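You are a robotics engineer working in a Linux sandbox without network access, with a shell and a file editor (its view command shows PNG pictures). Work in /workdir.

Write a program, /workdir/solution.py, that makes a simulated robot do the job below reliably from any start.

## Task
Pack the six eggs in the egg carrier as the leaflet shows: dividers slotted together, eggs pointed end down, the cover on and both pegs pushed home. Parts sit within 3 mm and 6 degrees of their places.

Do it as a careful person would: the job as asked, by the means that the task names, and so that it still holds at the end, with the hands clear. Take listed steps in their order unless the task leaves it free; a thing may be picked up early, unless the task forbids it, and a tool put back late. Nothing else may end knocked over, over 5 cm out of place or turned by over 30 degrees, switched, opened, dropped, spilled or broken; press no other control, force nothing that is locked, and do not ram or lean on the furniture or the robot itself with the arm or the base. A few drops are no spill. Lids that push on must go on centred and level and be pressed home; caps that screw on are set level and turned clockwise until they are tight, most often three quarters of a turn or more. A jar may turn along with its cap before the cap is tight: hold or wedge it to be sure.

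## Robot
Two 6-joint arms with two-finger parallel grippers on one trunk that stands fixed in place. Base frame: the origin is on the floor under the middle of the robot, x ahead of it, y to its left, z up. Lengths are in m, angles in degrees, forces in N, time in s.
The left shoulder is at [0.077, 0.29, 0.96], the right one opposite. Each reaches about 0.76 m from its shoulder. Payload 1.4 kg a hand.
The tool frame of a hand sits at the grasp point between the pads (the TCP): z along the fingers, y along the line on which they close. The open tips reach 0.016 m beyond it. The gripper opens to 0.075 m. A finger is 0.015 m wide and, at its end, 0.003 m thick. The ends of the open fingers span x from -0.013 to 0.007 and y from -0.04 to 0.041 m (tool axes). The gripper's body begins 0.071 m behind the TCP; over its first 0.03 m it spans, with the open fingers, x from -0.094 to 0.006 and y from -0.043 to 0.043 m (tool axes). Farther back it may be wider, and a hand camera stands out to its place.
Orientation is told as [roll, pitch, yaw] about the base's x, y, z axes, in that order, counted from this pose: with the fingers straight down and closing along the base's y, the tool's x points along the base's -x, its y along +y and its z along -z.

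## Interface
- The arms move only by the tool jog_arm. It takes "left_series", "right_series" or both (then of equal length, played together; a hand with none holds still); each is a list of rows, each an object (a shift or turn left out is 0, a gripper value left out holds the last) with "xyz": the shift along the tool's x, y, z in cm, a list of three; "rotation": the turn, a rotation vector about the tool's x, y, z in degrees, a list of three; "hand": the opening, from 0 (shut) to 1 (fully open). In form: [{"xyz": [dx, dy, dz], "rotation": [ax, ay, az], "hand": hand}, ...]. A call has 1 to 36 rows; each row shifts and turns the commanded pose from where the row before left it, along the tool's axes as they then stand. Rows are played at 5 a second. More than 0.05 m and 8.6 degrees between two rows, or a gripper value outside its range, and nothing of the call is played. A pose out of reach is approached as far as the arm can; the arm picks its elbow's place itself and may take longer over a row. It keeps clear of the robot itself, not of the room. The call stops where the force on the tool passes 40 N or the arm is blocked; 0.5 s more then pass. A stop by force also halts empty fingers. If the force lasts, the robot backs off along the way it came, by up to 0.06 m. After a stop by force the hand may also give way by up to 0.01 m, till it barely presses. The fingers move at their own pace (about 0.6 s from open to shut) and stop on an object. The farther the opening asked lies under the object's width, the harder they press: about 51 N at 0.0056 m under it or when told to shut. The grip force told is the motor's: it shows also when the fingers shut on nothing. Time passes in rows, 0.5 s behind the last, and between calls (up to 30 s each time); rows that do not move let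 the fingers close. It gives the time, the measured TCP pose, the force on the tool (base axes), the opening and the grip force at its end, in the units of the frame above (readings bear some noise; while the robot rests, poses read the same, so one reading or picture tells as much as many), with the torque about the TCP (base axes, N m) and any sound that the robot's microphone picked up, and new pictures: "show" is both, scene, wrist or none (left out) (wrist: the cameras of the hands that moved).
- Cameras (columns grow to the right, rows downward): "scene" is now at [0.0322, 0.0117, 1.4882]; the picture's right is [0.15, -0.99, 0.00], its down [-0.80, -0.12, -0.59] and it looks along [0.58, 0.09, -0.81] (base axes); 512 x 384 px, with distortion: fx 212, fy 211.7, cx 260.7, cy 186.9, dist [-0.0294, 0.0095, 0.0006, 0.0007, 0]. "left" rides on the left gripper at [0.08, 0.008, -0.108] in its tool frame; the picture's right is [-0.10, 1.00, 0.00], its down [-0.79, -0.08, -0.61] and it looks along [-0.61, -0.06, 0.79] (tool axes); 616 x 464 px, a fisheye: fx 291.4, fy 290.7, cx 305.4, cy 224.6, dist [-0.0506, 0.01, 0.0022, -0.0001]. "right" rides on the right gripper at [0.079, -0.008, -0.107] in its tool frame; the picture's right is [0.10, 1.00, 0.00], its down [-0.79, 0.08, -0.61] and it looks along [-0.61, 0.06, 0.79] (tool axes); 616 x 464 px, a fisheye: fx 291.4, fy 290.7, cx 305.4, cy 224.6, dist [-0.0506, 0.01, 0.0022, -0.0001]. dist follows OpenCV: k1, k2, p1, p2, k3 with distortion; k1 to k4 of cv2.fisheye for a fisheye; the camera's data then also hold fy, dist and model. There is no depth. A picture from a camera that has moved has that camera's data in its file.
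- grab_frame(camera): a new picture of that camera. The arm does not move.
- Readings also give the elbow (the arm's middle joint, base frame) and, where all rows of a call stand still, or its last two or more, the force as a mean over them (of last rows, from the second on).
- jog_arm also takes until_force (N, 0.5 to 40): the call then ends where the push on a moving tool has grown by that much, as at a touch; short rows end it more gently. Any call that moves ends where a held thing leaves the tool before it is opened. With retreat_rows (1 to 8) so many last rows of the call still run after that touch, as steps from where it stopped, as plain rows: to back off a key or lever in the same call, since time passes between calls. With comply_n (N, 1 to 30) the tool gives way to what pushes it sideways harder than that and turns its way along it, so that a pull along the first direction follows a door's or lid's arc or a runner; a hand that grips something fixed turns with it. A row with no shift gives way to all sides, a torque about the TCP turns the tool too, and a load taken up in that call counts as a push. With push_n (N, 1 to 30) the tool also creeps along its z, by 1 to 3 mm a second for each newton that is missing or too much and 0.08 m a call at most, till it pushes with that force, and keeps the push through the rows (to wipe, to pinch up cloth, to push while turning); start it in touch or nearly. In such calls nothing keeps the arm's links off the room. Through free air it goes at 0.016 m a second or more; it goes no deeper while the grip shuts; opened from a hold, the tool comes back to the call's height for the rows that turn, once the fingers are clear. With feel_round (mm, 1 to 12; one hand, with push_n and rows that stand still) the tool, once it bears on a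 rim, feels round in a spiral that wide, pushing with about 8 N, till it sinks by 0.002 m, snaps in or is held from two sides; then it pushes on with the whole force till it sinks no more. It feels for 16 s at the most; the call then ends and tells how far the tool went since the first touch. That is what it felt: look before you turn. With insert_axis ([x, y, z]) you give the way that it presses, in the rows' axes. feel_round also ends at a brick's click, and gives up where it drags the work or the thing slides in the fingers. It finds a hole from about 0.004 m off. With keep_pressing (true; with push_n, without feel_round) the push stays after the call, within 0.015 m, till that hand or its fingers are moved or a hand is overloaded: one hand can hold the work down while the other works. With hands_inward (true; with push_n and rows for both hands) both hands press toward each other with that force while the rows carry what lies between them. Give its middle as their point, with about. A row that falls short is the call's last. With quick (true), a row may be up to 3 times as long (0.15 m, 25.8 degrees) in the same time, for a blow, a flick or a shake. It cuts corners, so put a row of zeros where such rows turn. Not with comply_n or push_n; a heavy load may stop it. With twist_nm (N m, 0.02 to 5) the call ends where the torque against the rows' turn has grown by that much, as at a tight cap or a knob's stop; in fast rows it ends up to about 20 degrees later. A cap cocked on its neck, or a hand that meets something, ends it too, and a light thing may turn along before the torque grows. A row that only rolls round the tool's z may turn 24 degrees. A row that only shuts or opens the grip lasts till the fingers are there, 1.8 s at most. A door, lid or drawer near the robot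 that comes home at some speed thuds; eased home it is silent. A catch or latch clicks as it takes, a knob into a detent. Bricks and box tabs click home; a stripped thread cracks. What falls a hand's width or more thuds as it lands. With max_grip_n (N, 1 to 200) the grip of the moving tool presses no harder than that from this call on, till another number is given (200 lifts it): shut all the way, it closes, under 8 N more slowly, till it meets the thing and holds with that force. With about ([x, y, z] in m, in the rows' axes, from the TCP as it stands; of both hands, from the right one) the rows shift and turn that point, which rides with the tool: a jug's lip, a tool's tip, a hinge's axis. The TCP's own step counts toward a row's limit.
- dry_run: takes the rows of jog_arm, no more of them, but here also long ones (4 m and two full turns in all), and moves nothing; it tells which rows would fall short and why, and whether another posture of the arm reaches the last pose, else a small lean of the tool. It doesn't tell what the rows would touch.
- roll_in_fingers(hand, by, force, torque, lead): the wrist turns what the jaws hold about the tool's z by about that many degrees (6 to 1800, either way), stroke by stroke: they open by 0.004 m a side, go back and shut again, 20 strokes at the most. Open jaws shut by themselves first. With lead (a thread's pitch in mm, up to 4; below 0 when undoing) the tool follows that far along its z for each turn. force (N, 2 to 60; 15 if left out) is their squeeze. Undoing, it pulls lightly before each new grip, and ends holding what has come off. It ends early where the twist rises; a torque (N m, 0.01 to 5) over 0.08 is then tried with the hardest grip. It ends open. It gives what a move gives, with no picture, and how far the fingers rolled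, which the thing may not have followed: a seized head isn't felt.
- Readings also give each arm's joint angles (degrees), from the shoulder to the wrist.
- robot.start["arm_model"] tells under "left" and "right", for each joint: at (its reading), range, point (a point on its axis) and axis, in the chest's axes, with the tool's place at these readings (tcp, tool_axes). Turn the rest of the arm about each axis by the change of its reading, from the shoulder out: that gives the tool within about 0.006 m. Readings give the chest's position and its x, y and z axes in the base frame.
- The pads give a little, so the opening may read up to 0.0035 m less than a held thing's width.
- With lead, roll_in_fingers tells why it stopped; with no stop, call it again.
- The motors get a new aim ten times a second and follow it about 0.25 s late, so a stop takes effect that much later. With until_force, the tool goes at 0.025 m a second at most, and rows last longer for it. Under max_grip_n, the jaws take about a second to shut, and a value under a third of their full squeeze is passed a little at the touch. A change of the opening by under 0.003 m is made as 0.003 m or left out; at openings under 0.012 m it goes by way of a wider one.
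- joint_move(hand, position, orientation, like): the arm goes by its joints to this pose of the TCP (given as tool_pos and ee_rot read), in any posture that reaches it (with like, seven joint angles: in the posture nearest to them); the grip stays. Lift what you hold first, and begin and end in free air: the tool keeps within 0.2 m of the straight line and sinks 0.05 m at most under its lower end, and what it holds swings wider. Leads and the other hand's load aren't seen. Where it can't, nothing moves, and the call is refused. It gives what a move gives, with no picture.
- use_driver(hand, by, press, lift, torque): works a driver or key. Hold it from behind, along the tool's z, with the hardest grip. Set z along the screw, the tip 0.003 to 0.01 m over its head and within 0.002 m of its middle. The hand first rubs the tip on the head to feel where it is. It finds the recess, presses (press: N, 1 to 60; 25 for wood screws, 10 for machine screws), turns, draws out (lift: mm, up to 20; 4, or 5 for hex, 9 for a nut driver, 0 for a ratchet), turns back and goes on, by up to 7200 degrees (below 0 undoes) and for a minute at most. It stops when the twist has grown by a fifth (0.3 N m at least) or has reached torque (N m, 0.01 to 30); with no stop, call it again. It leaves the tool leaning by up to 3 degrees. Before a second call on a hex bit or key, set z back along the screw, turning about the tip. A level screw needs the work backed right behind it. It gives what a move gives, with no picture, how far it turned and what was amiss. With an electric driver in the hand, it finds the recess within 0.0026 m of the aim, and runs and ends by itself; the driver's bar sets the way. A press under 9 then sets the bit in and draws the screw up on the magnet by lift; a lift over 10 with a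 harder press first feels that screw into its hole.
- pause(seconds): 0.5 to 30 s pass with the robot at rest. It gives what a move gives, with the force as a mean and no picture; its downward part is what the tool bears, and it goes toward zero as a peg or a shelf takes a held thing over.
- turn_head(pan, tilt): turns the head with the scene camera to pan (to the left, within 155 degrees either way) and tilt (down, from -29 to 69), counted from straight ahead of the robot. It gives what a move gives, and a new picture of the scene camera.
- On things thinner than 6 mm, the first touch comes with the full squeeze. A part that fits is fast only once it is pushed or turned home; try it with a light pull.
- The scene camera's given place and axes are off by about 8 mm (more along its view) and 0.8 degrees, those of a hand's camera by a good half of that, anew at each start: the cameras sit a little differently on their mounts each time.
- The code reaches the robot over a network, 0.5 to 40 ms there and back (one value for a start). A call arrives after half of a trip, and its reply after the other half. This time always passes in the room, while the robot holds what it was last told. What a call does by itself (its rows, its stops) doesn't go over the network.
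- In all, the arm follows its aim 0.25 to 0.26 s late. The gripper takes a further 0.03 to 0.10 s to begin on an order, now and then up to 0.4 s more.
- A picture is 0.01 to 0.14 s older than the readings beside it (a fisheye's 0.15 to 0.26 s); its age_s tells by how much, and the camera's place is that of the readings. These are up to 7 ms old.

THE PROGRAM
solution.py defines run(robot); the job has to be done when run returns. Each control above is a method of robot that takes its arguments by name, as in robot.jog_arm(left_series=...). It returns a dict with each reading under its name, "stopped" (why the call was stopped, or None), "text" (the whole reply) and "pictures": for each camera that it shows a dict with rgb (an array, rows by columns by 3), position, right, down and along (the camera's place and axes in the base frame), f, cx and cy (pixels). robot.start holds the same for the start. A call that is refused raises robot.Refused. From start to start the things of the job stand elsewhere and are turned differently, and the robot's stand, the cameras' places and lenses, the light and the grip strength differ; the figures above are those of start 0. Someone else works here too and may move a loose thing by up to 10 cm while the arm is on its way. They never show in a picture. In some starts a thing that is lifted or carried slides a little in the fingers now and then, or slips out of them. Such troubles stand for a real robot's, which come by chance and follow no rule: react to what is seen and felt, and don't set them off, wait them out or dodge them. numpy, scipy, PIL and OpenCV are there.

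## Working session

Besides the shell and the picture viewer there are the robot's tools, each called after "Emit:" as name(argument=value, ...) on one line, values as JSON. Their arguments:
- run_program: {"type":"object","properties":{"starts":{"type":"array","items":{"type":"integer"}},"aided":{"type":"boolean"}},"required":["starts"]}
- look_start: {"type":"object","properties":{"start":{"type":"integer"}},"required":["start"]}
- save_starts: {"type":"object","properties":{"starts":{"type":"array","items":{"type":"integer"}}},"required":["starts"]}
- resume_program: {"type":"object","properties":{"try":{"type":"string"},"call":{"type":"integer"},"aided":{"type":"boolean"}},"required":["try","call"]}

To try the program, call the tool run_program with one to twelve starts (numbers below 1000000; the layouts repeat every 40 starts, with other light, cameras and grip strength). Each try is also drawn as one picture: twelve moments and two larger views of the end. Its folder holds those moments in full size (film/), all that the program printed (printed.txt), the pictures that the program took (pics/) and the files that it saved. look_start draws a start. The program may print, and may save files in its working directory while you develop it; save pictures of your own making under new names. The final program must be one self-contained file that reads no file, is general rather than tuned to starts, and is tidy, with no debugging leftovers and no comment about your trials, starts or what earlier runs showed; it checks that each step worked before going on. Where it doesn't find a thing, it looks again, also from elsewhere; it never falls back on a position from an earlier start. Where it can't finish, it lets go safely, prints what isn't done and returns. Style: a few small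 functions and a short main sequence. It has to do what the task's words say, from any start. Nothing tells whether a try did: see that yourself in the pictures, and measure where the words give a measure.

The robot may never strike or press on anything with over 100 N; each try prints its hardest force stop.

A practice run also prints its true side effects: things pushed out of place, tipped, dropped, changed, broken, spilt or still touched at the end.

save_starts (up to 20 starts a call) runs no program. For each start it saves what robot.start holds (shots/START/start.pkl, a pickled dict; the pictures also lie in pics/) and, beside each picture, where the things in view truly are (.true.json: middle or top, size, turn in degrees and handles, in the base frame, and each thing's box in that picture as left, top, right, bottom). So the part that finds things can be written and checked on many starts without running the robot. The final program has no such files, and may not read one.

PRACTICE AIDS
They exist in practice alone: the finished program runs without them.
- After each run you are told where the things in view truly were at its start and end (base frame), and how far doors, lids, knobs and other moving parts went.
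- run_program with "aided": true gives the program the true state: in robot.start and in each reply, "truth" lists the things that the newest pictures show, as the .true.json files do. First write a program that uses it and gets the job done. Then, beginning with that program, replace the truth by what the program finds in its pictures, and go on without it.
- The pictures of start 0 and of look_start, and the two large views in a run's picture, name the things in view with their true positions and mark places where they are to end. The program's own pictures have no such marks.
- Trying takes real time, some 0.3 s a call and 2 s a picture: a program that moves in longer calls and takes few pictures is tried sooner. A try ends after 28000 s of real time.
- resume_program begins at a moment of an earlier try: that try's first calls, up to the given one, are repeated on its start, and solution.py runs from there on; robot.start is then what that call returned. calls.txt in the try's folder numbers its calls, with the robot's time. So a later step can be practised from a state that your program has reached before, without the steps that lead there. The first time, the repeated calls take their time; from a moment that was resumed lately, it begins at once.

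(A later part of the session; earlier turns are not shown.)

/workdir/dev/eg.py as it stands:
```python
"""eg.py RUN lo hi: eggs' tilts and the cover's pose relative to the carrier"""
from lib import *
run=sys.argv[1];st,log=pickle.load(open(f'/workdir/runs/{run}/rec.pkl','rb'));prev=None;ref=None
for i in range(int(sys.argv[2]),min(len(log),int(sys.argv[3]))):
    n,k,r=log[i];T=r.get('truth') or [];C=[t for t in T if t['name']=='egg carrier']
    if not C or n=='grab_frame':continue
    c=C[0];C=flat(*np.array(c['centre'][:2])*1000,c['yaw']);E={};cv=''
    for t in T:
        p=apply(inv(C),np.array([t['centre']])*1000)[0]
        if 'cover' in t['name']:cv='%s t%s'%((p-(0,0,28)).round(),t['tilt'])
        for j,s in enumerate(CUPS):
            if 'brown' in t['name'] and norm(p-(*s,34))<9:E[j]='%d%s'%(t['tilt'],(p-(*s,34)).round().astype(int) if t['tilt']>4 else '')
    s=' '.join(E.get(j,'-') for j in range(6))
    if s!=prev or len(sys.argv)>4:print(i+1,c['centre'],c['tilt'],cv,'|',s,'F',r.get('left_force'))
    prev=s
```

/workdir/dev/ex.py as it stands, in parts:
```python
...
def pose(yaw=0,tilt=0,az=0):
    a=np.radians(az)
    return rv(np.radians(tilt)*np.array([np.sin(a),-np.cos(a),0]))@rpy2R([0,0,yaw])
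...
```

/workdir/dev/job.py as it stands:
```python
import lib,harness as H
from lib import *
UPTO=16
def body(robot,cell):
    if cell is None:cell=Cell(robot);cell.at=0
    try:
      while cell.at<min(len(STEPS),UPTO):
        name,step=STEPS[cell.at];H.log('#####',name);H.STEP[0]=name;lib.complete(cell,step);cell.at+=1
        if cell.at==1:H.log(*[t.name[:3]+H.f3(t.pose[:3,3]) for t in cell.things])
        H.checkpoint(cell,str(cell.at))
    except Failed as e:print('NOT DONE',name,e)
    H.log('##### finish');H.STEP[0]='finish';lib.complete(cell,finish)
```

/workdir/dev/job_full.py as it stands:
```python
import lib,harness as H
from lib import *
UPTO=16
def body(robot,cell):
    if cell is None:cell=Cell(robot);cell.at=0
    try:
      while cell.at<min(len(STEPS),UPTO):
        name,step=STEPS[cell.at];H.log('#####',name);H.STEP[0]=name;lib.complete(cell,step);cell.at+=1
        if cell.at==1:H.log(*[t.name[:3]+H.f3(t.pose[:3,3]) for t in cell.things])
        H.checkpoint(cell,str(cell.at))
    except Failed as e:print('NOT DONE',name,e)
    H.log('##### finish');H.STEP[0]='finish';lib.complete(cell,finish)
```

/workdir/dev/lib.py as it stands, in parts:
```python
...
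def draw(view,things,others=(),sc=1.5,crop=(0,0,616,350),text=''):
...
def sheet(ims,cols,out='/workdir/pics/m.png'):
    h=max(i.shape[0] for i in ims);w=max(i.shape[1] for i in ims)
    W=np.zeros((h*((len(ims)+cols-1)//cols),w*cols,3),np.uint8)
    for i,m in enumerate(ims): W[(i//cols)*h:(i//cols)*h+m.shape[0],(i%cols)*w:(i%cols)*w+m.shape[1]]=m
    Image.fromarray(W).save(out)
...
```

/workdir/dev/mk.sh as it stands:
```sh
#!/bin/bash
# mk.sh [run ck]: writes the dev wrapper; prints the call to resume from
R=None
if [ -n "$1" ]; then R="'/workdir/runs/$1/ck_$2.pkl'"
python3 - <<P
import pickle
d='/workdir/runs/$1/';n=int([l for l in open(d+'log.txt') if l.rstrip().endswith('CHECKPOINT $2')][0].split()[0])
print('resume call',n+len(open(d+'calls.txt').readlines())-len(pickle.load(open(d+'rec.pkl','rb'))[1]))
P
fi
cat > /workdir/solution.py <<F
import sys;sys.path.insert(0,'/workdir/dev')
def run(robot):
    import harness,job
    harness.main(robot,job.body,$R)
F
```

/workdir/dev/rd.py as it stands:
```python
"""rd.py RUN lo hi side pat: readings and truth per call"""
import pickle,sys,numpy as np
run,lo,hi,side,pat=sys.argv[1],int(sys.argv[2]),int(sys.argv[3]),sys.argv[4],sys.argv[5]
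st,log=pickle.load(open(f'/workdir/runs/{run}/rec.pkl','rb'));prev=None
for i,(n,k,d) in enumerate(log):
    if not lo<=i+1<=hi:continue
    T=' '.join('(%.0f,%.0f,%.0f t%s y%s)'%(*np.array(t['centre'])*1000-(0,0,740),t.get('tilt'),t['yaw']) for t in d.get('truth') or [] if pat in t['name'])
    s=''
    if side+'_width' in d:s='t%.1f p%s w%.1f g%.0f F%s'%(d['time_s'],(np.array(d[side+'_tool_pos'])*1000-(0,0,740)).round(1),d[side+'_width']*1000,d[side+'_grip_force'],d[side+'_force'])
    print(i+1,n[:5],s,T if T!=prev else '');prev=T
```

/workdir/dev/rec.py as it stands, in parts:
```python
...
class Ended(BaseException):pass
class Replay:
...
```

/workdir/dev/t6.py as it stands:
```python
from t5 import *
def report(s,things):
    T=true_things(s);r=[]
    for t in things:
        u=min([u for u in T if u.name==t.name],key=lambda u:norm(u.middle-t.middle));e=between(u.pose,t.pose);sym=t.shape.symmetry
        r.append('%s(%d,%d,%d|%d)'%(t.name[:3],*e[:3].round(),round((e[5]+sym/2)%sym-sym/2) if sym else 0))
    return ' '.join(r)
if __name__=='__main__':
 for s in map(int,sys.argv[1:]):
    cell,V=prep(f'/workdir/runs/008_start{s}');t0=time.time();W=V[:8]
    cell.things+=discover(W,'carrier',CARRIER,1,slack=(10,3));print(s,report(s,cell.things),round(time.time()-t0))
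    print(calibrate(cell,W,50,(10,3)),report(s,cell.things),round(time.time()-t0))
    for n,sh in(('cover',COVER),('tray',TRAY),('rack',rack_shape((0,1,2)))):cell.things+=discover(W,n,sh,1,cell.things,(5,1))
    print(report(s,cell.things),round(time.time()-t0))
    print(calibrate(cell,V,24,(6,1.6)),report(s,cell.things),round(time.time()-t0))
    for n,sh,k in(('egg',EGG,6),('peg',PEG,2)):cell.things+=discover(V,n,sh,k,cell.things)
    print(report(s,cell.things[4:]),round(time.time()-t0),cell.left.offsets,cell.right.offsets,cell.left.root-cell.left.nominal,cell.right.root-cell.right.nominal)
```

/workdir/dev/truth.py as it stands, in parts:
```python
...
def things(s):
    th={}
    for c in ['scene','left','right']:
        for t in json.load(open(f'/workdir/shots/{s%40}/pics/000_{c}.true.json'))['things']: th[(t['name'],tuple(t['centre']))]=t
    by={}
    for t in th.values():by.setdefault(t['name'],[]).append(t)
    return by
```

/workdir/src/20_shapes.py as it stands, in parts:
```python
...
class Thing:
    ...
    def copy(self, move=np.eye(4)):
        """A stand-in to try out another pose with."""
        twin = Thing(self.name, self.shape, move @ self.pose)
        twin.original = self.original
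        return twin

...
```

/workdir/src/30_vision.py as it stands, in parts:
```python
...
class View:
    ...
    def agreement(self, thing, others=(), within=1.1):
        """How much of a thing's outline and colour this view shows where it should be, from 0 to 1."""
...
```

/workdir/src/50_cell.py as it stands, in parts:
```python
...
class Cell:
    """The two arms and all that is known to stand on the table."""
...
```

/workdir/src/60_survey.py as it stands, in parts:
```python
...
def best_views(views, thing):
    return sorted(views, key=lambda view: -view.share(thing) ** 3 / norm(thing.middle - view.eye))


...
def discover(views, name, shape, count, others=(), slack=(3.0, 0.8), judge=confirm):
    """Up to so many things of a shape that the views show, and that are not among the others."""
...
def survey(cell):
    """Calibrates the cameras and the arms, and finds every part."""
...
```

```bash
cd /workdir; for r in 045_start25 045_start26 045_start27 045_start28 044_start6 ; do echo == $r $(grep -E '##### (the cover|peg|check)' runs/$r/log.txt | awk '{print $1}'); a=$(grep -E '##### peg 1' runs/$r/log.txt | awk '{print $1}'); python3 dev/eg.py $r $((a-20)) 9999 | cut -c1-130 | head -30; done
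```

```text
== 045_start25 1037 1150 1261 1410
1131 [0.336, 0.001, 0.791] 0 [ 2. -1. 45.] t1 | 2 2 1 0 2 1 F [1.0, 0.1, 1.0]
1250 [0.337, -0.002, 0.791] 0 [ 1. -1. 44.] t0 | 1 1 2 0 2 1 F [0.7, -0.7, -0.9]
1306 [0.337, -0.002, 0.791] 0 [ 1. -1. 44.] t0 | 1 1 1 0 2 1 F [-0.1, 0.5, 0.2]
== 045_start26 1035 1144 2143 2255
1125 [0.338, 0.086, 0.791] 0 [-0. -1. 44.] t0 | 0 1 0 0 0 0 F [1.3, -2.4, 2.2]
1467 [0.338, 0.087, 0.791] 0 [-2. -1. 44.] t0 | 0 0 0 0 0 0 F [-0.3, 0.0, 0.6]
== 045_start27 1144 1513 1784 1898
1494 [0.333, -0.002, 0.791] 0 [-2. -1. 45.] t1 | 3 2 0 9[0 0 0] 7[-1  0  0] 0 F [2.4, -2.3, 3.2]
1496 [0.334, -0.003, 0.791] 0 [-1.  1. 45.] t1 | 3 18[-1  0  0] 0 10[ 0 -1  0] 8[-2 -1  0] 0 F [0.7, -0.2, 1.1]
1499 [0.334, -0.003, 0.791] 0 [-2.  0. 45.] t1 | 3 18[-2  0  0] 0 10[ 0 -1  0] 8[-2 -1  0] 0 F [2.2, -3.3, 5.0]
1573 [0.334, -0.003, 0.791] 0 [-2.  0. 44.] t0 | 3 18[-1  0  0] 0 10[ 0 -1  0] 8[-2 -1  0] 0 F [0.2, 0.1, 0.5]
1626 [0.334, -0.003, 0.791] 0 [-2. -1. 44.] t0 | 3 18[-1  0  0] 0 10[ 0 -1  0] 8[-1 -1  0] 0 F [-0.2, 0.5, 0.1]
1627 [0.334, -0.003, 0.791] 0 [-1. -1. 44.] t0 | 3 18[-1 -1  0] 0 10[ 0 -1  0] 8[-1 -1  0] 0 F [0.2, -0.5, -1.2]
1682 [0.333, -0.003, 0.791] 0 [ 1. -0. 44.] t0 | 3 18[-1  0  0] 0 10[0 0 0] 8[-1  0  0] 0 F [0.6, 0.4, 0.8]
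1722 [0.333, -0.003, 0.791] 0 [ 2. -0. 44.] t0 | 3 17[-1  0  0] 0 10[0 0 0] 8[-1  0  0] 0 F [-0.3, -0.1, -1.2]
== 045_start28 1253 1466 1626 1752
1447 [0.336, 0.0, 0.791] 0 [-0. -1. 45.] t0 | 0 3 0 1 2 2 F [0.8, -0.7, -1.1]
1615 [0.336, 0.001, 0.791] 0 [ 2. -1. 44.] t0 | 0 3 0 1 1 1 F [-0.1, -0.1, -0.2]
== 044_start6 1147 1359 1508 1777
1340 [0.403, 0.035, 0.791] 0 [-1. -1. 46.] t2 | 1 2 2 0 1 1 F [3.4, -1.1, 2.3]
```

```bash
cd /workdir; sed 's/^UPTO=16/UPTO=1/' dev/job_full.py > dev/job.py; dev/mk.sh; cat dev/s1.py; cat dev/rec.py; cat dev/truth.py
```

```text
"""replay the survey of a run offline, with discover traced"""
from lib import *
import lib
from rec import *
from t6 import report
run=sys.argv[1];s=int(run.split('start')[1])%40
R=Replay('/workdir/runs/'+run);cell=Cell(R);ims=[]
cf=lib.confirm
def confirm(views,thing,others,*a):
    p=thing.pose[:2,3].copy();r=cf(views,thing,others,*a);print('  ',thing.name,p,'%.2f'%r,report(s,[thing]))
    if thing.name in sys.argv[2:] and len(ims)<6:ims.extend(draw(v,[thing],others,sc=1.,text='%.2f'%v.agreement(thing,others)) for v in best_views(views,thing)[:3])
    return r
lib.confirm=confirm
cb=lib.calibrate
def calibrate(*a):r=cb(*a);print('calib',r,report(s,cell.things[1:]),cell.left.offsets,cell.right.offsets);return r
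lib.calibrate=calibrate
sc=lib.scan;N=[0]
def scan(*a):
    N[0]+=1
    if N[0]>2:raise Ended('rescan')
    return sc(*a)
lib.scan=scan
try:survey(cell)
except (Ended,Failed) as e:print(e)
if ims:sheet(ims,3)
"""Recording / replaying robot for development."""
import pickle,os,glob,json,numpy as np
from PIL import Image
class Recorder:
    def __init__(s,robot):
        s.robot=robot;s.start=robot.start;s.Refused=robot.Refused;s.log=[]
    def __getattr__(s,name):
        def call(**kw):
            r=getattr(s.robot,name)(**kw)
            d={k:v for k,v in r.items() if k not in('pictures','text')}
            d['pictures']={c:{k:v for k,v in p.items() if k!='rgb'} for c,p in (r.get('pictures') or {}).items()}
            s.log.append((name,kw,d));return r
        return call
    def save(s):
        st={k:v for k,v in s.start.items() if k!='pictures'}
        pickle.dump((st,s.log),open('rec.pkl','wb'))
class Ended(BaseException):pass
class Replay:
    class Refused(Exception):pass
    def __init__(s,folder):
        s.folder=folder;s.start,s.log=pickle.load(open(folder+'/rec.pkl','rb'));s.n=0
        s.files=sorted(f for f in glob.glob(folder+'/pics/*.png') if not os.path.basename(f).startswith('000'))
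        s.files.sort(key=lambda f:int(os.path.basename(f).split('_')[0]));s.k=0
    def __getattr__(s,name):
        def call(**kw):
            if s.n>=len(s.log):raise Ended('log ended')
            n,k,d=s.log[s.n]
            if n!=name or set(k)!=set(kw):raise Ended(f'diverged at {s.n}: {n} {list(k)} vs {name} {list(kw)}')
            s.n+=1;d=dict(d);d['pictures']={c:dict(p) for c,p in d['pictures'].items()}
            for c,p in d['pictures'].items():
                p['rgb']=np.array(Image.open(s.files[s.k]).convert('RGB'));s.k+=1
            return d
        return call
import json
def things(s):
    th={}
    for c in ['scene','left','right']:
        for t in json.load(open(f'/workdir/shots/{s%40}/pics/000_{c}.true.json'))['things']: th[(t['name'],tuple(t['centre']))]=t
    by={}
    for t in th.values():by.setdefault(t['name'],[]).append(t)
    return by
```

Emit:
run_program(starts=[29,0,1,2,3,4], aided=true)

```text
start 29: the program ran to its end; ended at 203 s after 80 calls; force stops 0; side effects: none; picture: runs/046_start29/film.png
truly, at the start (base frame, m): egg carrier middle [0.528, 0.159, 0.791], turned -44.0 degrees; long divider middle [0.56, 0.44, 0.76], turned -90.0 degrees; short divider middle [0.61, 0.44, 0.76], turned -90.0 degrees; short divider middle [0.66, 0.44, 0.76], turned -90.0 degrees; brown egg middle [0.397, -0.075, 0.774], turned -90.0 degrees; brown egg middle [0.472, -0.075, 0.774], turned -90.0 degrees; brown egg middle [0.397, -0.15, 0.774], turned -90.0 degrees; brown egg middle [0.472, -0.15, 0.774], turned -90.0 degrees; brown egg middle [0.515, -0.319, 0.768], turned -114.0 degrees; brown egg middle [0.472, -0.225, 0.774], turned -90.0 degrees; carrier cover middle [0.419, 0.474, 0.768], turned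 -95.0 degrees; locking peg middle [0.549, -0.104, 0.75], turned 115.0 degrees; locking peg middle [0.681, -0.174, 0.75], turned -66.0 degrees
truly, at the end (base frame, m): egg carrier middle [0.528, 0.159, 0.791], turned -44.0 degrees; long divider middle [0.56, 0.44, 0.76], turned -90.0 degrees; short divider middle [0.61, 0.44, 0.76], turned -90.0 degrees; short divider middle [0.66, 0.44, 0.76], turned -90.0 degrees; brown egg middle [0.397, -0.075, 0.774], turned -90.0 degrees; brown egg middle [0.472, -0.075, 0.774], turned -90.0 degrees; brown egg middle [0.397, -0.15, 0.774], turned -90.0 degrees; brown egg middle [0.472, -0.15, 0.774], turned -90.0 degrees; brown egg middle [0.515, -0.319, 0.768], turned -114.0 degrees; brown egg middle [0.472, -0.225, 0.774], turned -90.0 degrees; carrier cover middle [0.419, 0.474, 0.768], turned -95.0 degrees; locking peg middle [0.549, -0.104, 0.75], turned 115.0 degrees; locking peg middle [0.681, -0.174, 0.75], turned -66.0 degrees
cpu 103

start 0: the program ran to its end; ended at 102 s after 41 calls; force stops 0; side effects: none; picture: runs/046_start0/film.png
truly, at the start (base frame, m): egg carrier middle [0.507, 0.103, 0.791], turned 50.0 degrees; long divider middle [0.56, 0.39, 0.76], turned -90.0 degrees; short divider middle [0.61, 0.39, 0.76], turned -90.0 degrees; short divider middle [0.66, 0.39, 0.76], turned -90.0 degrees; brown egg middle [0.397, -0.125, 0.774], turned -90.0 degrees; brown egg middle [0.472, -0.125, 0.774], turned -90.0 degrees; brown egg middle [0.397, -0.2, 0.774], turned -90.0 degrees; brown egg middle [0.472, -0.2, 0.774], turned -90.0 degrees; brown egg middle [0.397, -0.275, 0.774], turned -90.0 degrees; brown egg middle [0.472, -0.275, 0.774], turned -90.0 degrees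; carrier cover middle [0.416, 0.412, 0.768], turned -94.0 degrees; locking peg middle [0.74, -0.022, 0.75], turned -47.0 degrees; locking peg middle [0.579, -0.261, 0.75], turned -110.0 degrees
truly, at the end (base frame, m): egg carrier middle [0.507, 0.103, 0.791], turned 50.0 degrees; long divider middle [0.56, 0.39, 0.76], turned -90.0 degrees; short divider middle [0.61, 0.39, 0.76], turned -90.0 degrees; short divider middle [0.66, 0.39, 0.76], turned -90.0 degrees; brown egg middle [0.397, -0.125, 0.774], turned -90.0 degrees; brown egg middle [0.472, -0.125, 0.774], turned -90.0 degrees; brown egg middle [0.397, -0.2, 0.774], turned -90.0 degrees; brown egg middle [0.472, -0.2, 0.774], turned -90.0 degrees; brown egg middle [0.397, -0.275, 0.774], turned -90.0 degrees; brown egg middle [0.472, -0.275, 0.774], turned -90.0 degrees; carrier cover middle [0.416, 0.412, 0.768], turned -94.0 degrees; locking peg middle [0.74, -0.022, 0.75], turned -47.0 degrees; locking peg middle [0.579, -0.261, 0.75], turned -110.0 degrees
cpu 35

start 1: the program ran to its end; ended at 102 s after 41 calls; force stops 0; side effects: none; picture: runs/046_start1/film.png
truly, at the start (base frame, m): egg carrier middle [0.532, 0.185, 0.791], turned -123.0 degrees; long divider middle [0.51, 0.49, 0.76], turned -90.0 degrees; short divider middle [0.56, 0.49, 0.76], turned -90.0 degrees; short divider middle [0.61, 0.49, 0.76], turned -90.0 degrees; brown egg middle [0.347, -0.025, 0.774], turned -90.0 degrees; brown egg middle [0.534, -0.038, 0.768], turned 23.0 degrees; brown egg middle [0.347, -0.1, 0.774], turned -90.0 degrees; brown egg middle [0.422, -0.1, 0.774], turned -90.0 degrees; brown egg middle [0.412, -0.253, 0.768], turned -151.0 degrees; brown egg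 middle [0.422, -0.175, 0.774], turned -90.0 degrees; carrier cover middle [0.389, 0.484, 0.768], turned 80.0 degrees; locking peg middle [0.617, -0.01, 0.75], turned 119.0 degrees; locking peg middle [0.517, -0.19, 0.75], turned -58.0 degrees
truly, at the end (base frame, m): egg carrier middle [0.532, 0.185, 0.791], turned -123.0 degrees; long divider middle [0.51, 0.49, 0.76], turned -90.0 degrees; short divider middle [0.56, 0.49, 0.76], turned -90.0 degrees; short divider middle [0.61, 0.49, 0.76], turned -90.0 degrees; brown egg middle [0.347, -0.025, 0.774], turned -90.0 degrees; brown egg middle [0.534, -0.038, 0.768], turned 23.0 degrees; brown egg middle [0.347, -0.1, 0.774], turned -90.0 degrees; brown egg middle [0.422, -0.1, 0.774], turned -90.0 degrees; brown egg middle [0.412, -0.253, 0.768], turned -151.0 degrees; brown egg middle [0.422, -0.175, 0.774], turned -90.0 degrees; carrier cover middle [0.389, 0.484, 0.768], turned 80.0 degrees; locking peg middle [0.617, -0.01, 0.75], turned 119.0 degrees; locking peg middle [0.517, -0.19, 0.75], turned -58.0 degrees
cpu 33

start 2: the program ran to its end; ended at 97 s after 41 calls; force stops 0; side effects: none; picture: runs/046_start2/film.png
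truly, at the start (base frame, m): egg carrier middle [0.479, 0.166, 0.791], turned -172.0 degrees; long divider middle [0.46, 0.44, 0.76], turned -90.0 degrees; short divider middle [0.51, 0.44, 0.76], turned -90.0 degrees; short divider middle [0.56, 0.44, 0.76], turned -90.0 degrees; brown egg middle [0.297, -0.075, 0.774], turned -90.0 degrees; brown egg middle [0.517, 0.012, 0.768], turned 145.0 degrees; brown egg middle [0.297, -0.15, 0.774], turned -90.0 degrees; brown egg middle [0.372, -0.15, 0.774], turned -90.0 degrees; brown egg middle [0.297, -0.225, 0.774], turned -90.0 degrees; brown egg middle [0.372, -0.225, 0.774], turned -90.0 degrees; carrier cover middle [0.319, 0.429, 0.768], turned -111.0 degrees; locking peg middle [0.496, -0.078, 0.75], turned 77.0 degrees; locking peg middle [0.475, -0.248, 0.75], turned -75.0 degrees; leaflet middle [0.742, 0.047, 0.873], turned -98.0 degrees
truly, at the end (base frame, m): egg carrier middle [0.479, 0.166, 0.791], turned -172.0 degrees; long divider middle [0.46, 0.44, 0.76], turned -90.0 degrees; short divider middle [0.51, 0.44, 0.76], turned -90.0 degrees; short divider middle [0.56, 0.44, 0.76], turned -90.0 degrees; brown egg middle [0.297, -0.075, 0.774], turned -90.0 degrees; brown egg middle [0.517, 0.012, 0.768], turned 145.0 degrees; brown egg middle [0.297, -0.15, 0.774], turned -90.0 degrees; brown egg middle [0.372, -0.15, 0.774], turned -90.0 degrees; brown egg middle [0.297, -0.225, 0.774], turned -90.0 degrees; brown egg middle [0.372, -0.225, 0.774], turned -90.0 degrees; carrier cover middle [0.319, 0.429, 0.768], turned -111.0 degrees; locking peg middle [0.496, -0.078, 0.75], turned 77.0 degrees; locking peg middle [0.475, -0.248, 0.75], turned -75.0 degrees
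cpu 33

start 3: the program ran to its end; ended at 377 s after 172 calls; force stops 0; side effects: none; picture: runs/046_start3/film.png
truly, at the start (base frame, m): egg carrier middle [0.399, -0.029, 0.791], turned -21.0 degrees; long divider middle [0.46, 0.29, 0.76], turned -90.0 degrees; short divider middle [0.51, 0.29, 0.76], turned -90.0 degrees; short divider middle [0.56, 0.29, 0.76], turned -90.0 degrees; brown egg middle [0.297, -0.225, 0.774], turned -90.0 degrees; brown egg middle [0.372, -0.225, 0.774], turned -90.0 degrees; brown egg middle [0.297, -0.3, 0.774], turned -90.0 degrees; brown egg middle [0.372, -0.3, 0.774], turned -90.0 degrees; brown egg middle [0.297, -0.375, 0.774], turned -90.0 degrees; brown egg middle [0.372, -0.375, 0.774], turned -90.0 degrees; carrier cover middle [0.315, 0.404, 0.768], turned -104.0 degrees; locking peg middle [0.587, -0.15, 0.75], turned 50.0 degrees; locking peg middle [0.448, -0.393, 0.75], turned -95.0 degrees
truly, at the end (base frame, m): egg carrier middle [0.463, -0.084, 0.791], turned -20.0 degrees; long divider middle [0.46, 0.29, 0.76], turned -90.0 degrees; short divider middle [0.51, 0.29, 0.76], turned -90.0 degrees; short divider middle [0.56, 0.29, 0.76], turned -90.0 degrees; brown egg middle [0.297, -0.225, 0.774], turned -90.0 degrees; brown egg middle [0.372, -0.225, 0.774], turned -90.0 degrees; brown egg middle [0.297, -0.3, 0.774], turned -90.0 degrees; brown egg middle [0.372, -0.3, 0.774], turned -90.0 degrees; brown egg middle [0.297, -0.375, 0.774], turned -90.0 degrees; brown egg middle [0.372, -0.375, 0.774], turned -90.0 degrees; carrier cover middle [0.315, 0.404, 0.768], turned -104.0 degrees; locking peg middle [0.587, -0.15, 0.75], turned 50.0 degrees; locking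 peg middle [0.448, -0.393, 0.75], turned -95.0 degrees
cpu 138

start 4: the program ran to its end; ended at 102 s after 41 calls; force stops 0; side effects: none; picture: runs/046_start4/film.png
truly, at the start (base frame, m): egg carrier middle [0.553, 0.156, 0.791], turned -52.0 degrees; long divider middle [0.56, 0.44, 0.76], turned -90.0 degrees; short divider middle [0.61, 0.44, 0.76], turned -90.0 degrees; short divider middle [0.66, 0.44, 0.76], turned -90.0 degrees; brown egg middle [0.397, -0.075, 0.774], turned -90.0 degrees; brown egg middle [0.472, -0.075, 0.774], turned -90.0 degrees; brown egg middle [0.397, -0.15, 0.774], turned -90.0 degrees; brown egg middle [0.472, -0.15, 0.774], turned -90.0 degrees; brown egg middle [0.397, -0.225, 0.774], turned -90.0 degrees; brown egg middle [0.472, -0.225, 0.774], turned -90.0 degrees; carrier cover middle [0.411, 0.432, 0.768], turned 85.0 degrees; locking peg middle [0.653, -0.041, 0.75], turned -86.0 degrees; locking peg middle [0.614, -0.177, 0.75], turned -70.0 degrees
truly, at the end (base frame, m): egg carrier middle [0.553, 0.156, 0.791], turned -52.0 degrees; long divider middle [0.56, 0.44, 0.76], turned -90.0 degrees; short divider middle [0.61, 0.44, 0.76], turned -90.0 degrees; short divider middle [0.66, 0.44, 0.76], turned -90.0 degrees; brown egg middle [0.397, -0.075, 0.774], turned -90.0 degrees; brown egg middle [0.472, -0.075, 0.774], turned -90.0 degrees; brown egg middle [0.397, -0.15, 0.774], turned -90.0 degrees; brown egg middle [0.472, -0.15, 0.774], turned -90.0 degrees; brown egg middle [0.397, -0.225, 0.774], turned -90.0 degrees; brown egg middle [0.472, -0.225, 0.774], turned -90.0 degrees; carrier cover middle [0.411, 0.432, 0.768], turned 85.0 degrees; locking peg middle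 [0.653, -0.041, 0.75], turned -86.0 degrees; locking peg middle [0.614, -0.177, 0.75], turned -70.0 degrees
cpu 36
```

```bash
cd /workdir; for s in 29 3; do echo == $s; cat runs/046_start$s/log.txt | grep -v travel | cut -c1-260; python3 dev/s1.py 046_start$s 2>&1 | cut -c1-220; done
```

```text
== 29
   0  ##### finding the parts
  40  RECOVER
  79  dec[0.0 0.0 0.0] car[529.5 160.3 740.0] cov[421.7 479.1 740.0] tra[438.9 -155.8 740.0] rac[614.7 443.5 740.0] div[564.7 443.6 748.0] div[614.7 443.5 748.0] div[664.7 443.3 748.0] egg[471.0 -230.1 744.2] egg[399.6 -76.5 745.4] egg[513.8 -325.1 737.0] egg[
  79  CHECKPOINT 1
  79  ##### finish
calib True car(5,1,0|1) [ 1.43  0.04  0.22  0.04 -0.87 -1.47] [-0.24 -0.38  0.28  1.84 -0.5  -1.03]
calib False car(5,1,0|1) cov(-3,2,-2|1) tra(17,-8,0|1) rac(2,5,-4|1) [ 1.43  0.04  0.22  0.04 -0.87 -1.47] [-0.24 -0.38  0.28  1.84 -0.5  -1.03]
the pictures do not agree with the arms' readings
== 3
   0  ##### finding the parts
  92  RECOVER
 132  RECOVER
 171  dec[0.0 0.0 0.0] car[488.4 -69.0 740.0] cov[311.3 412.0 740.0] tra[325.0 -313.9 740.0] rac[512.2 309.3 740.0] div[466.0 305.1 740.0] div[517.7 309.0 740.0] div[569.3 309.7 740.0] egg[375.0 -225.3 743.5] egg[295.5 -225.9 745.3] egg[298.1 -378.4 743.9] egg
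 171  CHECKPOINT 1
 171  ##### finish
calib True car(1,0,0|0) [ 0.43 -0.16 -0.39 -2.56 -2.2  -1.31] [ 0.25  0.27  0.74  4.63 -1.82  1.5 ]
calib True car(2,-1,0|0) cov(2,1,0|1) tra(3,-2,0|0) rac(4,0,0|0) [ 0.64 -0.53 -0.43 -2.43 -2.43 -1.64] [ 0.39  0.27  1.09  4.29 -1.58  1.52]
rescan
```

```bash
cd /workdir; python3 dev/rd.py 046_start3 1 172 right carrier | awk '/t0 y/' | cut -c1-200; cat runs/046_start3/log.txt | cut -c1-100 | head -36; cat dev/t6.py; tail -3 runs/046_start3/log.txt | head -1; grep dec runs/046_start{3,29}/log.txt
```

```text
1 jog_a t1.8 p[ 261.  -319.2  251.2] w75.0 g0 F[2.3, 0.5, 1.2] (399,-29,51 t0 y-21.0) (315,404,28 t0 y-104.0)
27 jog_a t36.2 p[423.1 -30.7 168.6] w74.8 g0 F[-3.7, -2.8, -0.5] (463,-84,51 t0 y-20.0) (315,404,28 t0 y-104.0)
   0  ##### finding the parts
   1  travel r [260.0 -320.0 990.0] q [ -5. -15. 114.  71.   1.   5.]
   2  travel l [290.0 420.0 1000.0] q [ 27.  -4. 103.  71.  -5. -26.]
   5  travel l [370.0 400.0 990.0] q [ 21.  -5. 109.  48. -10. -18.]
   8  travel l [400.0 160.0 1000.0] q [-24.   2. 101.  46.   7.  12.]
  11  travel l [290.0 130.0 1000.0] q [-36.   2.  97.  70.   5.  25.]
  14  travel l [260.0 420.0 990.0] q [ 29.  -8. 108.  71.  -5. -29.]
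  15  travel r [280.0 -130.0 1000.0] q [ 36.   1.  98.  72.  -6. -35.]
  18  travel r [400.0 -110.0 1000.0] q [ 33.   6.  97.  47. -15. -24.]
  21  travel r [400.0 -310.0 990.0] q [ -2.  -7. 112.  40.   1.   2.]
  24  travel r [290.0 -320.0 1000.0] q [ -4. -10. 109.  69.   1.   4.]
  27  travel r [421.2 -28.9 907.2] q [ 29.  42.  65.  73.   6. -88.]
  31  travel r [389.3 -4.0 909.9] q [47. 42. 63. 75.  2. 78.]
  34  travel r [260.0 -320.0 990.0] q [ -5. -15. 114.  71.   1.   6.]
  35  travel l [374.7 -19.5 902.9] q [-53.  41.  67.  72.   6. -89.]
  39  travel l [421.2 11.7 902.9] q [-31.  45.  60.  75.  -6.  89.]
  42  travel l [290.0 420.0 1000.0] q [ 24.  -1. 101.  76.  -7. -52.]
  45  travel l [370.0 400.0 990.0] q [ 22.   3. 102.  60. -21. -47.]
  48  travel l [400.0 160.0 1000.0] q [-20.   5.  99.  50.  -9. -16.]
  51  travel l [290.0 130.0 1000.0] q [-36.   5.  96.  71.   1.  -3.]
  54  travel l [260.0 420.0 990.0] q [ 27.  -6. 108.  73.  -2. -25.]
  55  travel r [280.0 -130.0 1000.0] q [ 37.  -3. 101.  73.  -7. -68.]
  58  travel r [400.0 -110.0 1000.0] q [ 38.  10.  90.  58. -28. -61.]
  61  travel r [400.0 -310.0 990.0] q [  3.  -9. 112.  42. -16. -30.]
  64  travel r [290.0 -320.0 1000.0] q [ -7. -15. 111.  67.  -3. -24.]
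  67  travel r [260.0 -320.0 990.0] q [ -7. -20. 117.  67.   3.   5.]
  68  travel l [290.0 420.0 1000.0] q [ 26.  -2. 102.  71.   3.   5.]
  71  travel l [370.0 400.0 990.0] q [ 15.  -3. 108.  50.   9.  14.]
  74  travel l [400.0 160.0 1000.0] q [-28.   9.  93.  58.  25.  45.]
  77  travel l [290.0 130.0 1000.0] q [-35.   5.  95.  77.  12.  55.]
  80  travel l [260.0 420.0 990.0] q [ 27.  -5. 108.  72.  -2. -25.]
  81  travel r [280.0 -130.0 1000.0] q [ 39.  -3. 101.  66.   0. -11.]
  84  travel r [400.0 -110.0 1000.0] q [ 29.  -1. 103.  38.   5.   3.]
  87  travel r [400.0 -310.0 990.0] q [ -9.  -7. 111.  43.  22.  32.]
  90  travel r [290.0 -320.0 1000.0] q [ -6. -15. 111.  68.   9.  33.]
  92  RECOVER
from t5 import *
def report(s,things):
    T=true_things(s);r=[]
    for t in things:
        u=min([u for u in T if u.name==t.name],key=lambda u:norm(u.middle-t.middle));e=between(u.pose,t.pose);sym=t.shape.symmetry
        r.append('%s(%d,%d,%d|%d)'%(t.name[:3],*e[:3].round(),round((e[5]+sym/2)%sym-sym/2) if sym else 0))
    return ' '.join(r)
if __name__=='__main__':
 for s in map(int,sys.argv[1:]):
    cell,V=prep(f'/workdir/runs/008_start{s}');t0=time.time();W=V[:8]
    cell.things+=discover(W,'carrier',CARRIER,1,slack=(10,3));print(s,report(s,cell.things),round(time.time()-t0))
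    print(calibrate(cell,W,50,(10,3)),report(s,cell.things),round(time.time()-t0))
    for n,sh in(('cover',COVER),('tray',TRAY),('rack',rack_shape((0,1,2)))):cell.things+=discover(W,n,sh,1,cell.things,(5,1))
    print(report(s,cell.things),round(time.time()-t0))
    print(calibrate(cell,V,24,(6,1.6)),report(s,cell.things),round(time.time()-t0))
    for n,sh,k in(('egg',EGG,6),('peg',PEG,2)):cell.things+=discover(V,n,sh,k,cell.things)
    print(report(s,cell.things[4:]),round(time.time()-t0),cell.left.offsets,cell.right.offsets,cell.left.root-cell.left.nominal,cell.right.root-cell.right.nominal)
 171  CHECKPOINT 1
runs/046_start3/log.txt: 171  dec[0.0 0.0 0.0] car[488.4 -69.0 740.0] cov[311.3 412.0 740.0] tra[325.0 -313.9 740.0] rac[512.2 309.3 740.0] div[466.0 305.1 740.0] div[517.7 309.0 740.0] div[569.3 309.7 740.0] egg[375.0 -225.3 743.5] egg[295.5 -225.9 745.3] egg[298.1 -378.4 743.9] egg[299.0 -302.4 742.4] egg[373.4 -302.6 743.4] egg[374.4 -375.5 744.7] peg[449.6 -395.4 738.1] div[462.2 306.9 748.0] div[512.2 309.3 748.0] div[562.1 311.7 748.0] peg[459.8 -409.8 740.7]
runs/046_start29/log.txt:  79  dec[0.0 0.0 0.0] car[529.5 160.3 740.0] cov[421.7 479.1 740.0] tra[438.9 -155.8 740.0] rac[614.7 443.5 740.0] div[564.7 443.6 748.0] div[614.7 443.5 748.0] div[664.7 443.3 748.0] egg[471.0 -230.1 744.2] egg[399.6 -76.5 745.4] egg[513.8 -325.1 737.0] egg[474.7 -76.9 745.3] egg[470.9 -155.0 744.7] egg[396.5 -153.4 744.8] peg[683.5 -180.8 738.9] peg[550.7 -106.0 739.4]
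```

```bash
cd /workdir; cat > dev/s1.py <<'E'
"""s1.py RUN [names]: replay the survey of a run offline, with discover traced"""
from lib import *
import lib
from rec import *
from t6 import report
run=sys.argv[1];s=int(run.split('start')[1])%40
R=Replay('/workdir/runs/'+run);cell=Cell(R);ims=[]
cf=lib.confirm
def confirm(views,thing,others,*a):
    p=thing.pose[:2,3].copy();r=cf(views,thing,others,*a);print('  ',thing.name,p,'%.2f'%r,report(s,[thing]))
    if thing.name in sys.argv[2:] and len(ims)<9:ims.extend(draw(v,[thing],others,sc=1.,text='%.2f'%v.agreement(thing,others)) for v in best_views(views,thing)[:3])
    return r
lib.discover.__defaults__=tuple(confirm if d is cf else d for d in lib.discover.__defaults__)
fo=lib.fit_offsets
def fit_offsets(arms,things,S):
    r=fo(arms,things,S);print('  misfits',*['%s%s%.1f'%(v.arm.side[0],t.name[:3],m) for (v,t,_),m in zip(S,r)]);return r
lib.fit_offsets=fit_offsets
cb=lib.calibrate
def calibrate(*a):r=cb(*a);print('calib',r,report(s,cell.things[1:]),cell.left.offsets,cell.right.offsets);return r
lib.calibrate=calibrate
sc=lib.scan;N=[0]
def scan(*a):
    N[0]+=1
    if N[0]>2:raise Ended('rescan')
    return sc(*a)
lib.scan=scan
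try:survey(cell)
except (Ended,Failed) as e:print(e)
if ims:sheet(ims,3)
E
python3 dev/s1.py 046_start3 peg | cut -c1-250; cp pics/m.png pics/m1.png;  python3 dev/s1.py 046_start29 tray | cut -c1-250
```

```text
   carrier [376.  10.] 0.94 car(0,24,-14|2)
  misfits lcar1.6 lcar0.7 lcar1.0 rcar0.5
calib True car(1,0,0|0) [ 0.43 -0.16 -0.39 -2.56 -2.2  -1.31] [ 0.25  0.27  0.74  4.63 -1.82  1.5 ]
   cover [427. -59.] 0.59 cov(170,-494,-5|84)
   cover [319. 325.] 0.95 cov(0,1,-2|1)
   tray [499. 289.] 0.00 tra(164,589,0|-90)
   tray [ 337. -356.] 0.82 tra(3,-3,-3|0)
   rack [514. 277.] 0.84 rac(3,-1,-3|0)
  misfits lcar0.9 lcov1.6 lrac1.9 lrac1.3 lcar1.7 lrac0.8 lcar1.8 lrac1.4 rcar1.8 rrac2.3 rcar2.1 rrac2.2 rcar1.7 rtra5.2
calib True car(2,-1,0|0) cov(2,1,0|1) tra(3,-2,0|0) rac(4,0,0|0) [ 0.64 -0.53 -0.43 -2.43 -2.43 -1.64] [ 0.39  0.27  1.09  4.29 -1.58  1.52]
   egg [ 385. -392.] 0.77 egg(2,-1,-1|0)
   egg [ 385. -227.] 0.91 egg(3,0,-2|0)
   egg [ 382. -311.] 0.78 egg(1,-3,-3|0)
   egg [ 292. -224.] 0.88 egg(-2,-1,-1|0)
   egg [ 292. -386.] 0.87 egg(1,-3,-2|0)
   egg [ 292. -305.] 0.83 egg(2,-2,-4|0)
   egg [ 727. -278.] 0.00 egg(355,22,-6|0)
   egg [775.  79.] 0.00 egg(403,304,-6|0)
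   egg [ 775. -170.] 0.00 egg(403,55,-6|0)
   egg [ 778. -278.] 0.00 egg(406,22,-6|0)
   egg [ 778. -251.] 0.00 egg(406,-26,-6|0)
   egg [481. 310.] 0.00 egg(109,535,-6|0)
   egg [ 574. -134.] 0.00 egg(202,91,-6|0)
   egg [775.  25.] 0.00 egg(403,250,-6|0)
   egg [571. -95.] 0.00 egg(199,130,-6|0)
   egg [433. 310.] 0.00 egg(61,535,-6|0)
   egg [529. 304.] 0.00 egg(157,529,-6|0)
   peg [ 448. -407.] 0.91 peg(2,-2,-2|-1)
   peg [ 601. -140.] 0.55 peg(7,-2,-1|-1)
   peg [ 349. -398.] 0.00 peg(-99,-5,6|-85)
   peg [ 340. -209.] 0.00 peg(-108,184,6|-85)
rescan
   carrier [376. 535.] 0.00 car(-152,376,0|44)
   carrier [487. 199.] 0.91 car(8,5,-3|1)
  misfits lcar2.4 lcar1.4 lcar1.2 lcar1.1 rcar14.1 lcar1.3 lcar0.9
calib True car(5,1,0|1) [ 1.43  0.04  0.22  0.04 -0.87 -1.47] [-0.24 -0.38  0.28  1.84 -0.5  -1.03]
   cover [514. 202.] 0.00 cov(95,-272,0|-85)
   cover [391. 541.] 0.64 cov(-3,2,-2|1)
   cover [181. 544.] 0.00 cov(-238,70,0|-85)
   cover [ 265. -128.] 0.43 cov(-173,-625,-5|6)
   cover [253.  43.] 0.00 cov(-166,-431,0|-85)
   cover [ 274. -338.] 0.00 cov(-145,-812,0|-85)
   cover [229. 229.] 0.00 cov(-190,-245,0|-85)
   tray [478. -80.] 0.74 tra(16,-8,2|2)
   tray [ 457. -194.] 0.78 tra(17,-8,0|1)
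   tray [574. 439.] 0.00 tra(140,589,0|-90)
   tray [241. 214.] 0.56 tra(-207,392,-4|2)
   tray [667. 592.] 0.00 tra(232,742,0|-90)
   tray [238.   4.] 0.68 tra(-194,203,2|2)
   tray [ 247. -140.] 0.65 tra(-194,92,12|1)
   rack [616. 463.] 0.82 rac(2,5,-4|1)
calib False car(5,1,0|1) cov(-3,2,-2|1) tra(17,-8,0|1) rac(2,5,-4|1) [ 1.43  0.04  0.22  0.04 -0.87 -1.47] [-0.24 -0.38  0.28  1.84 -0.5  -1.03]
the pictures do not agree with the arms' readings
```

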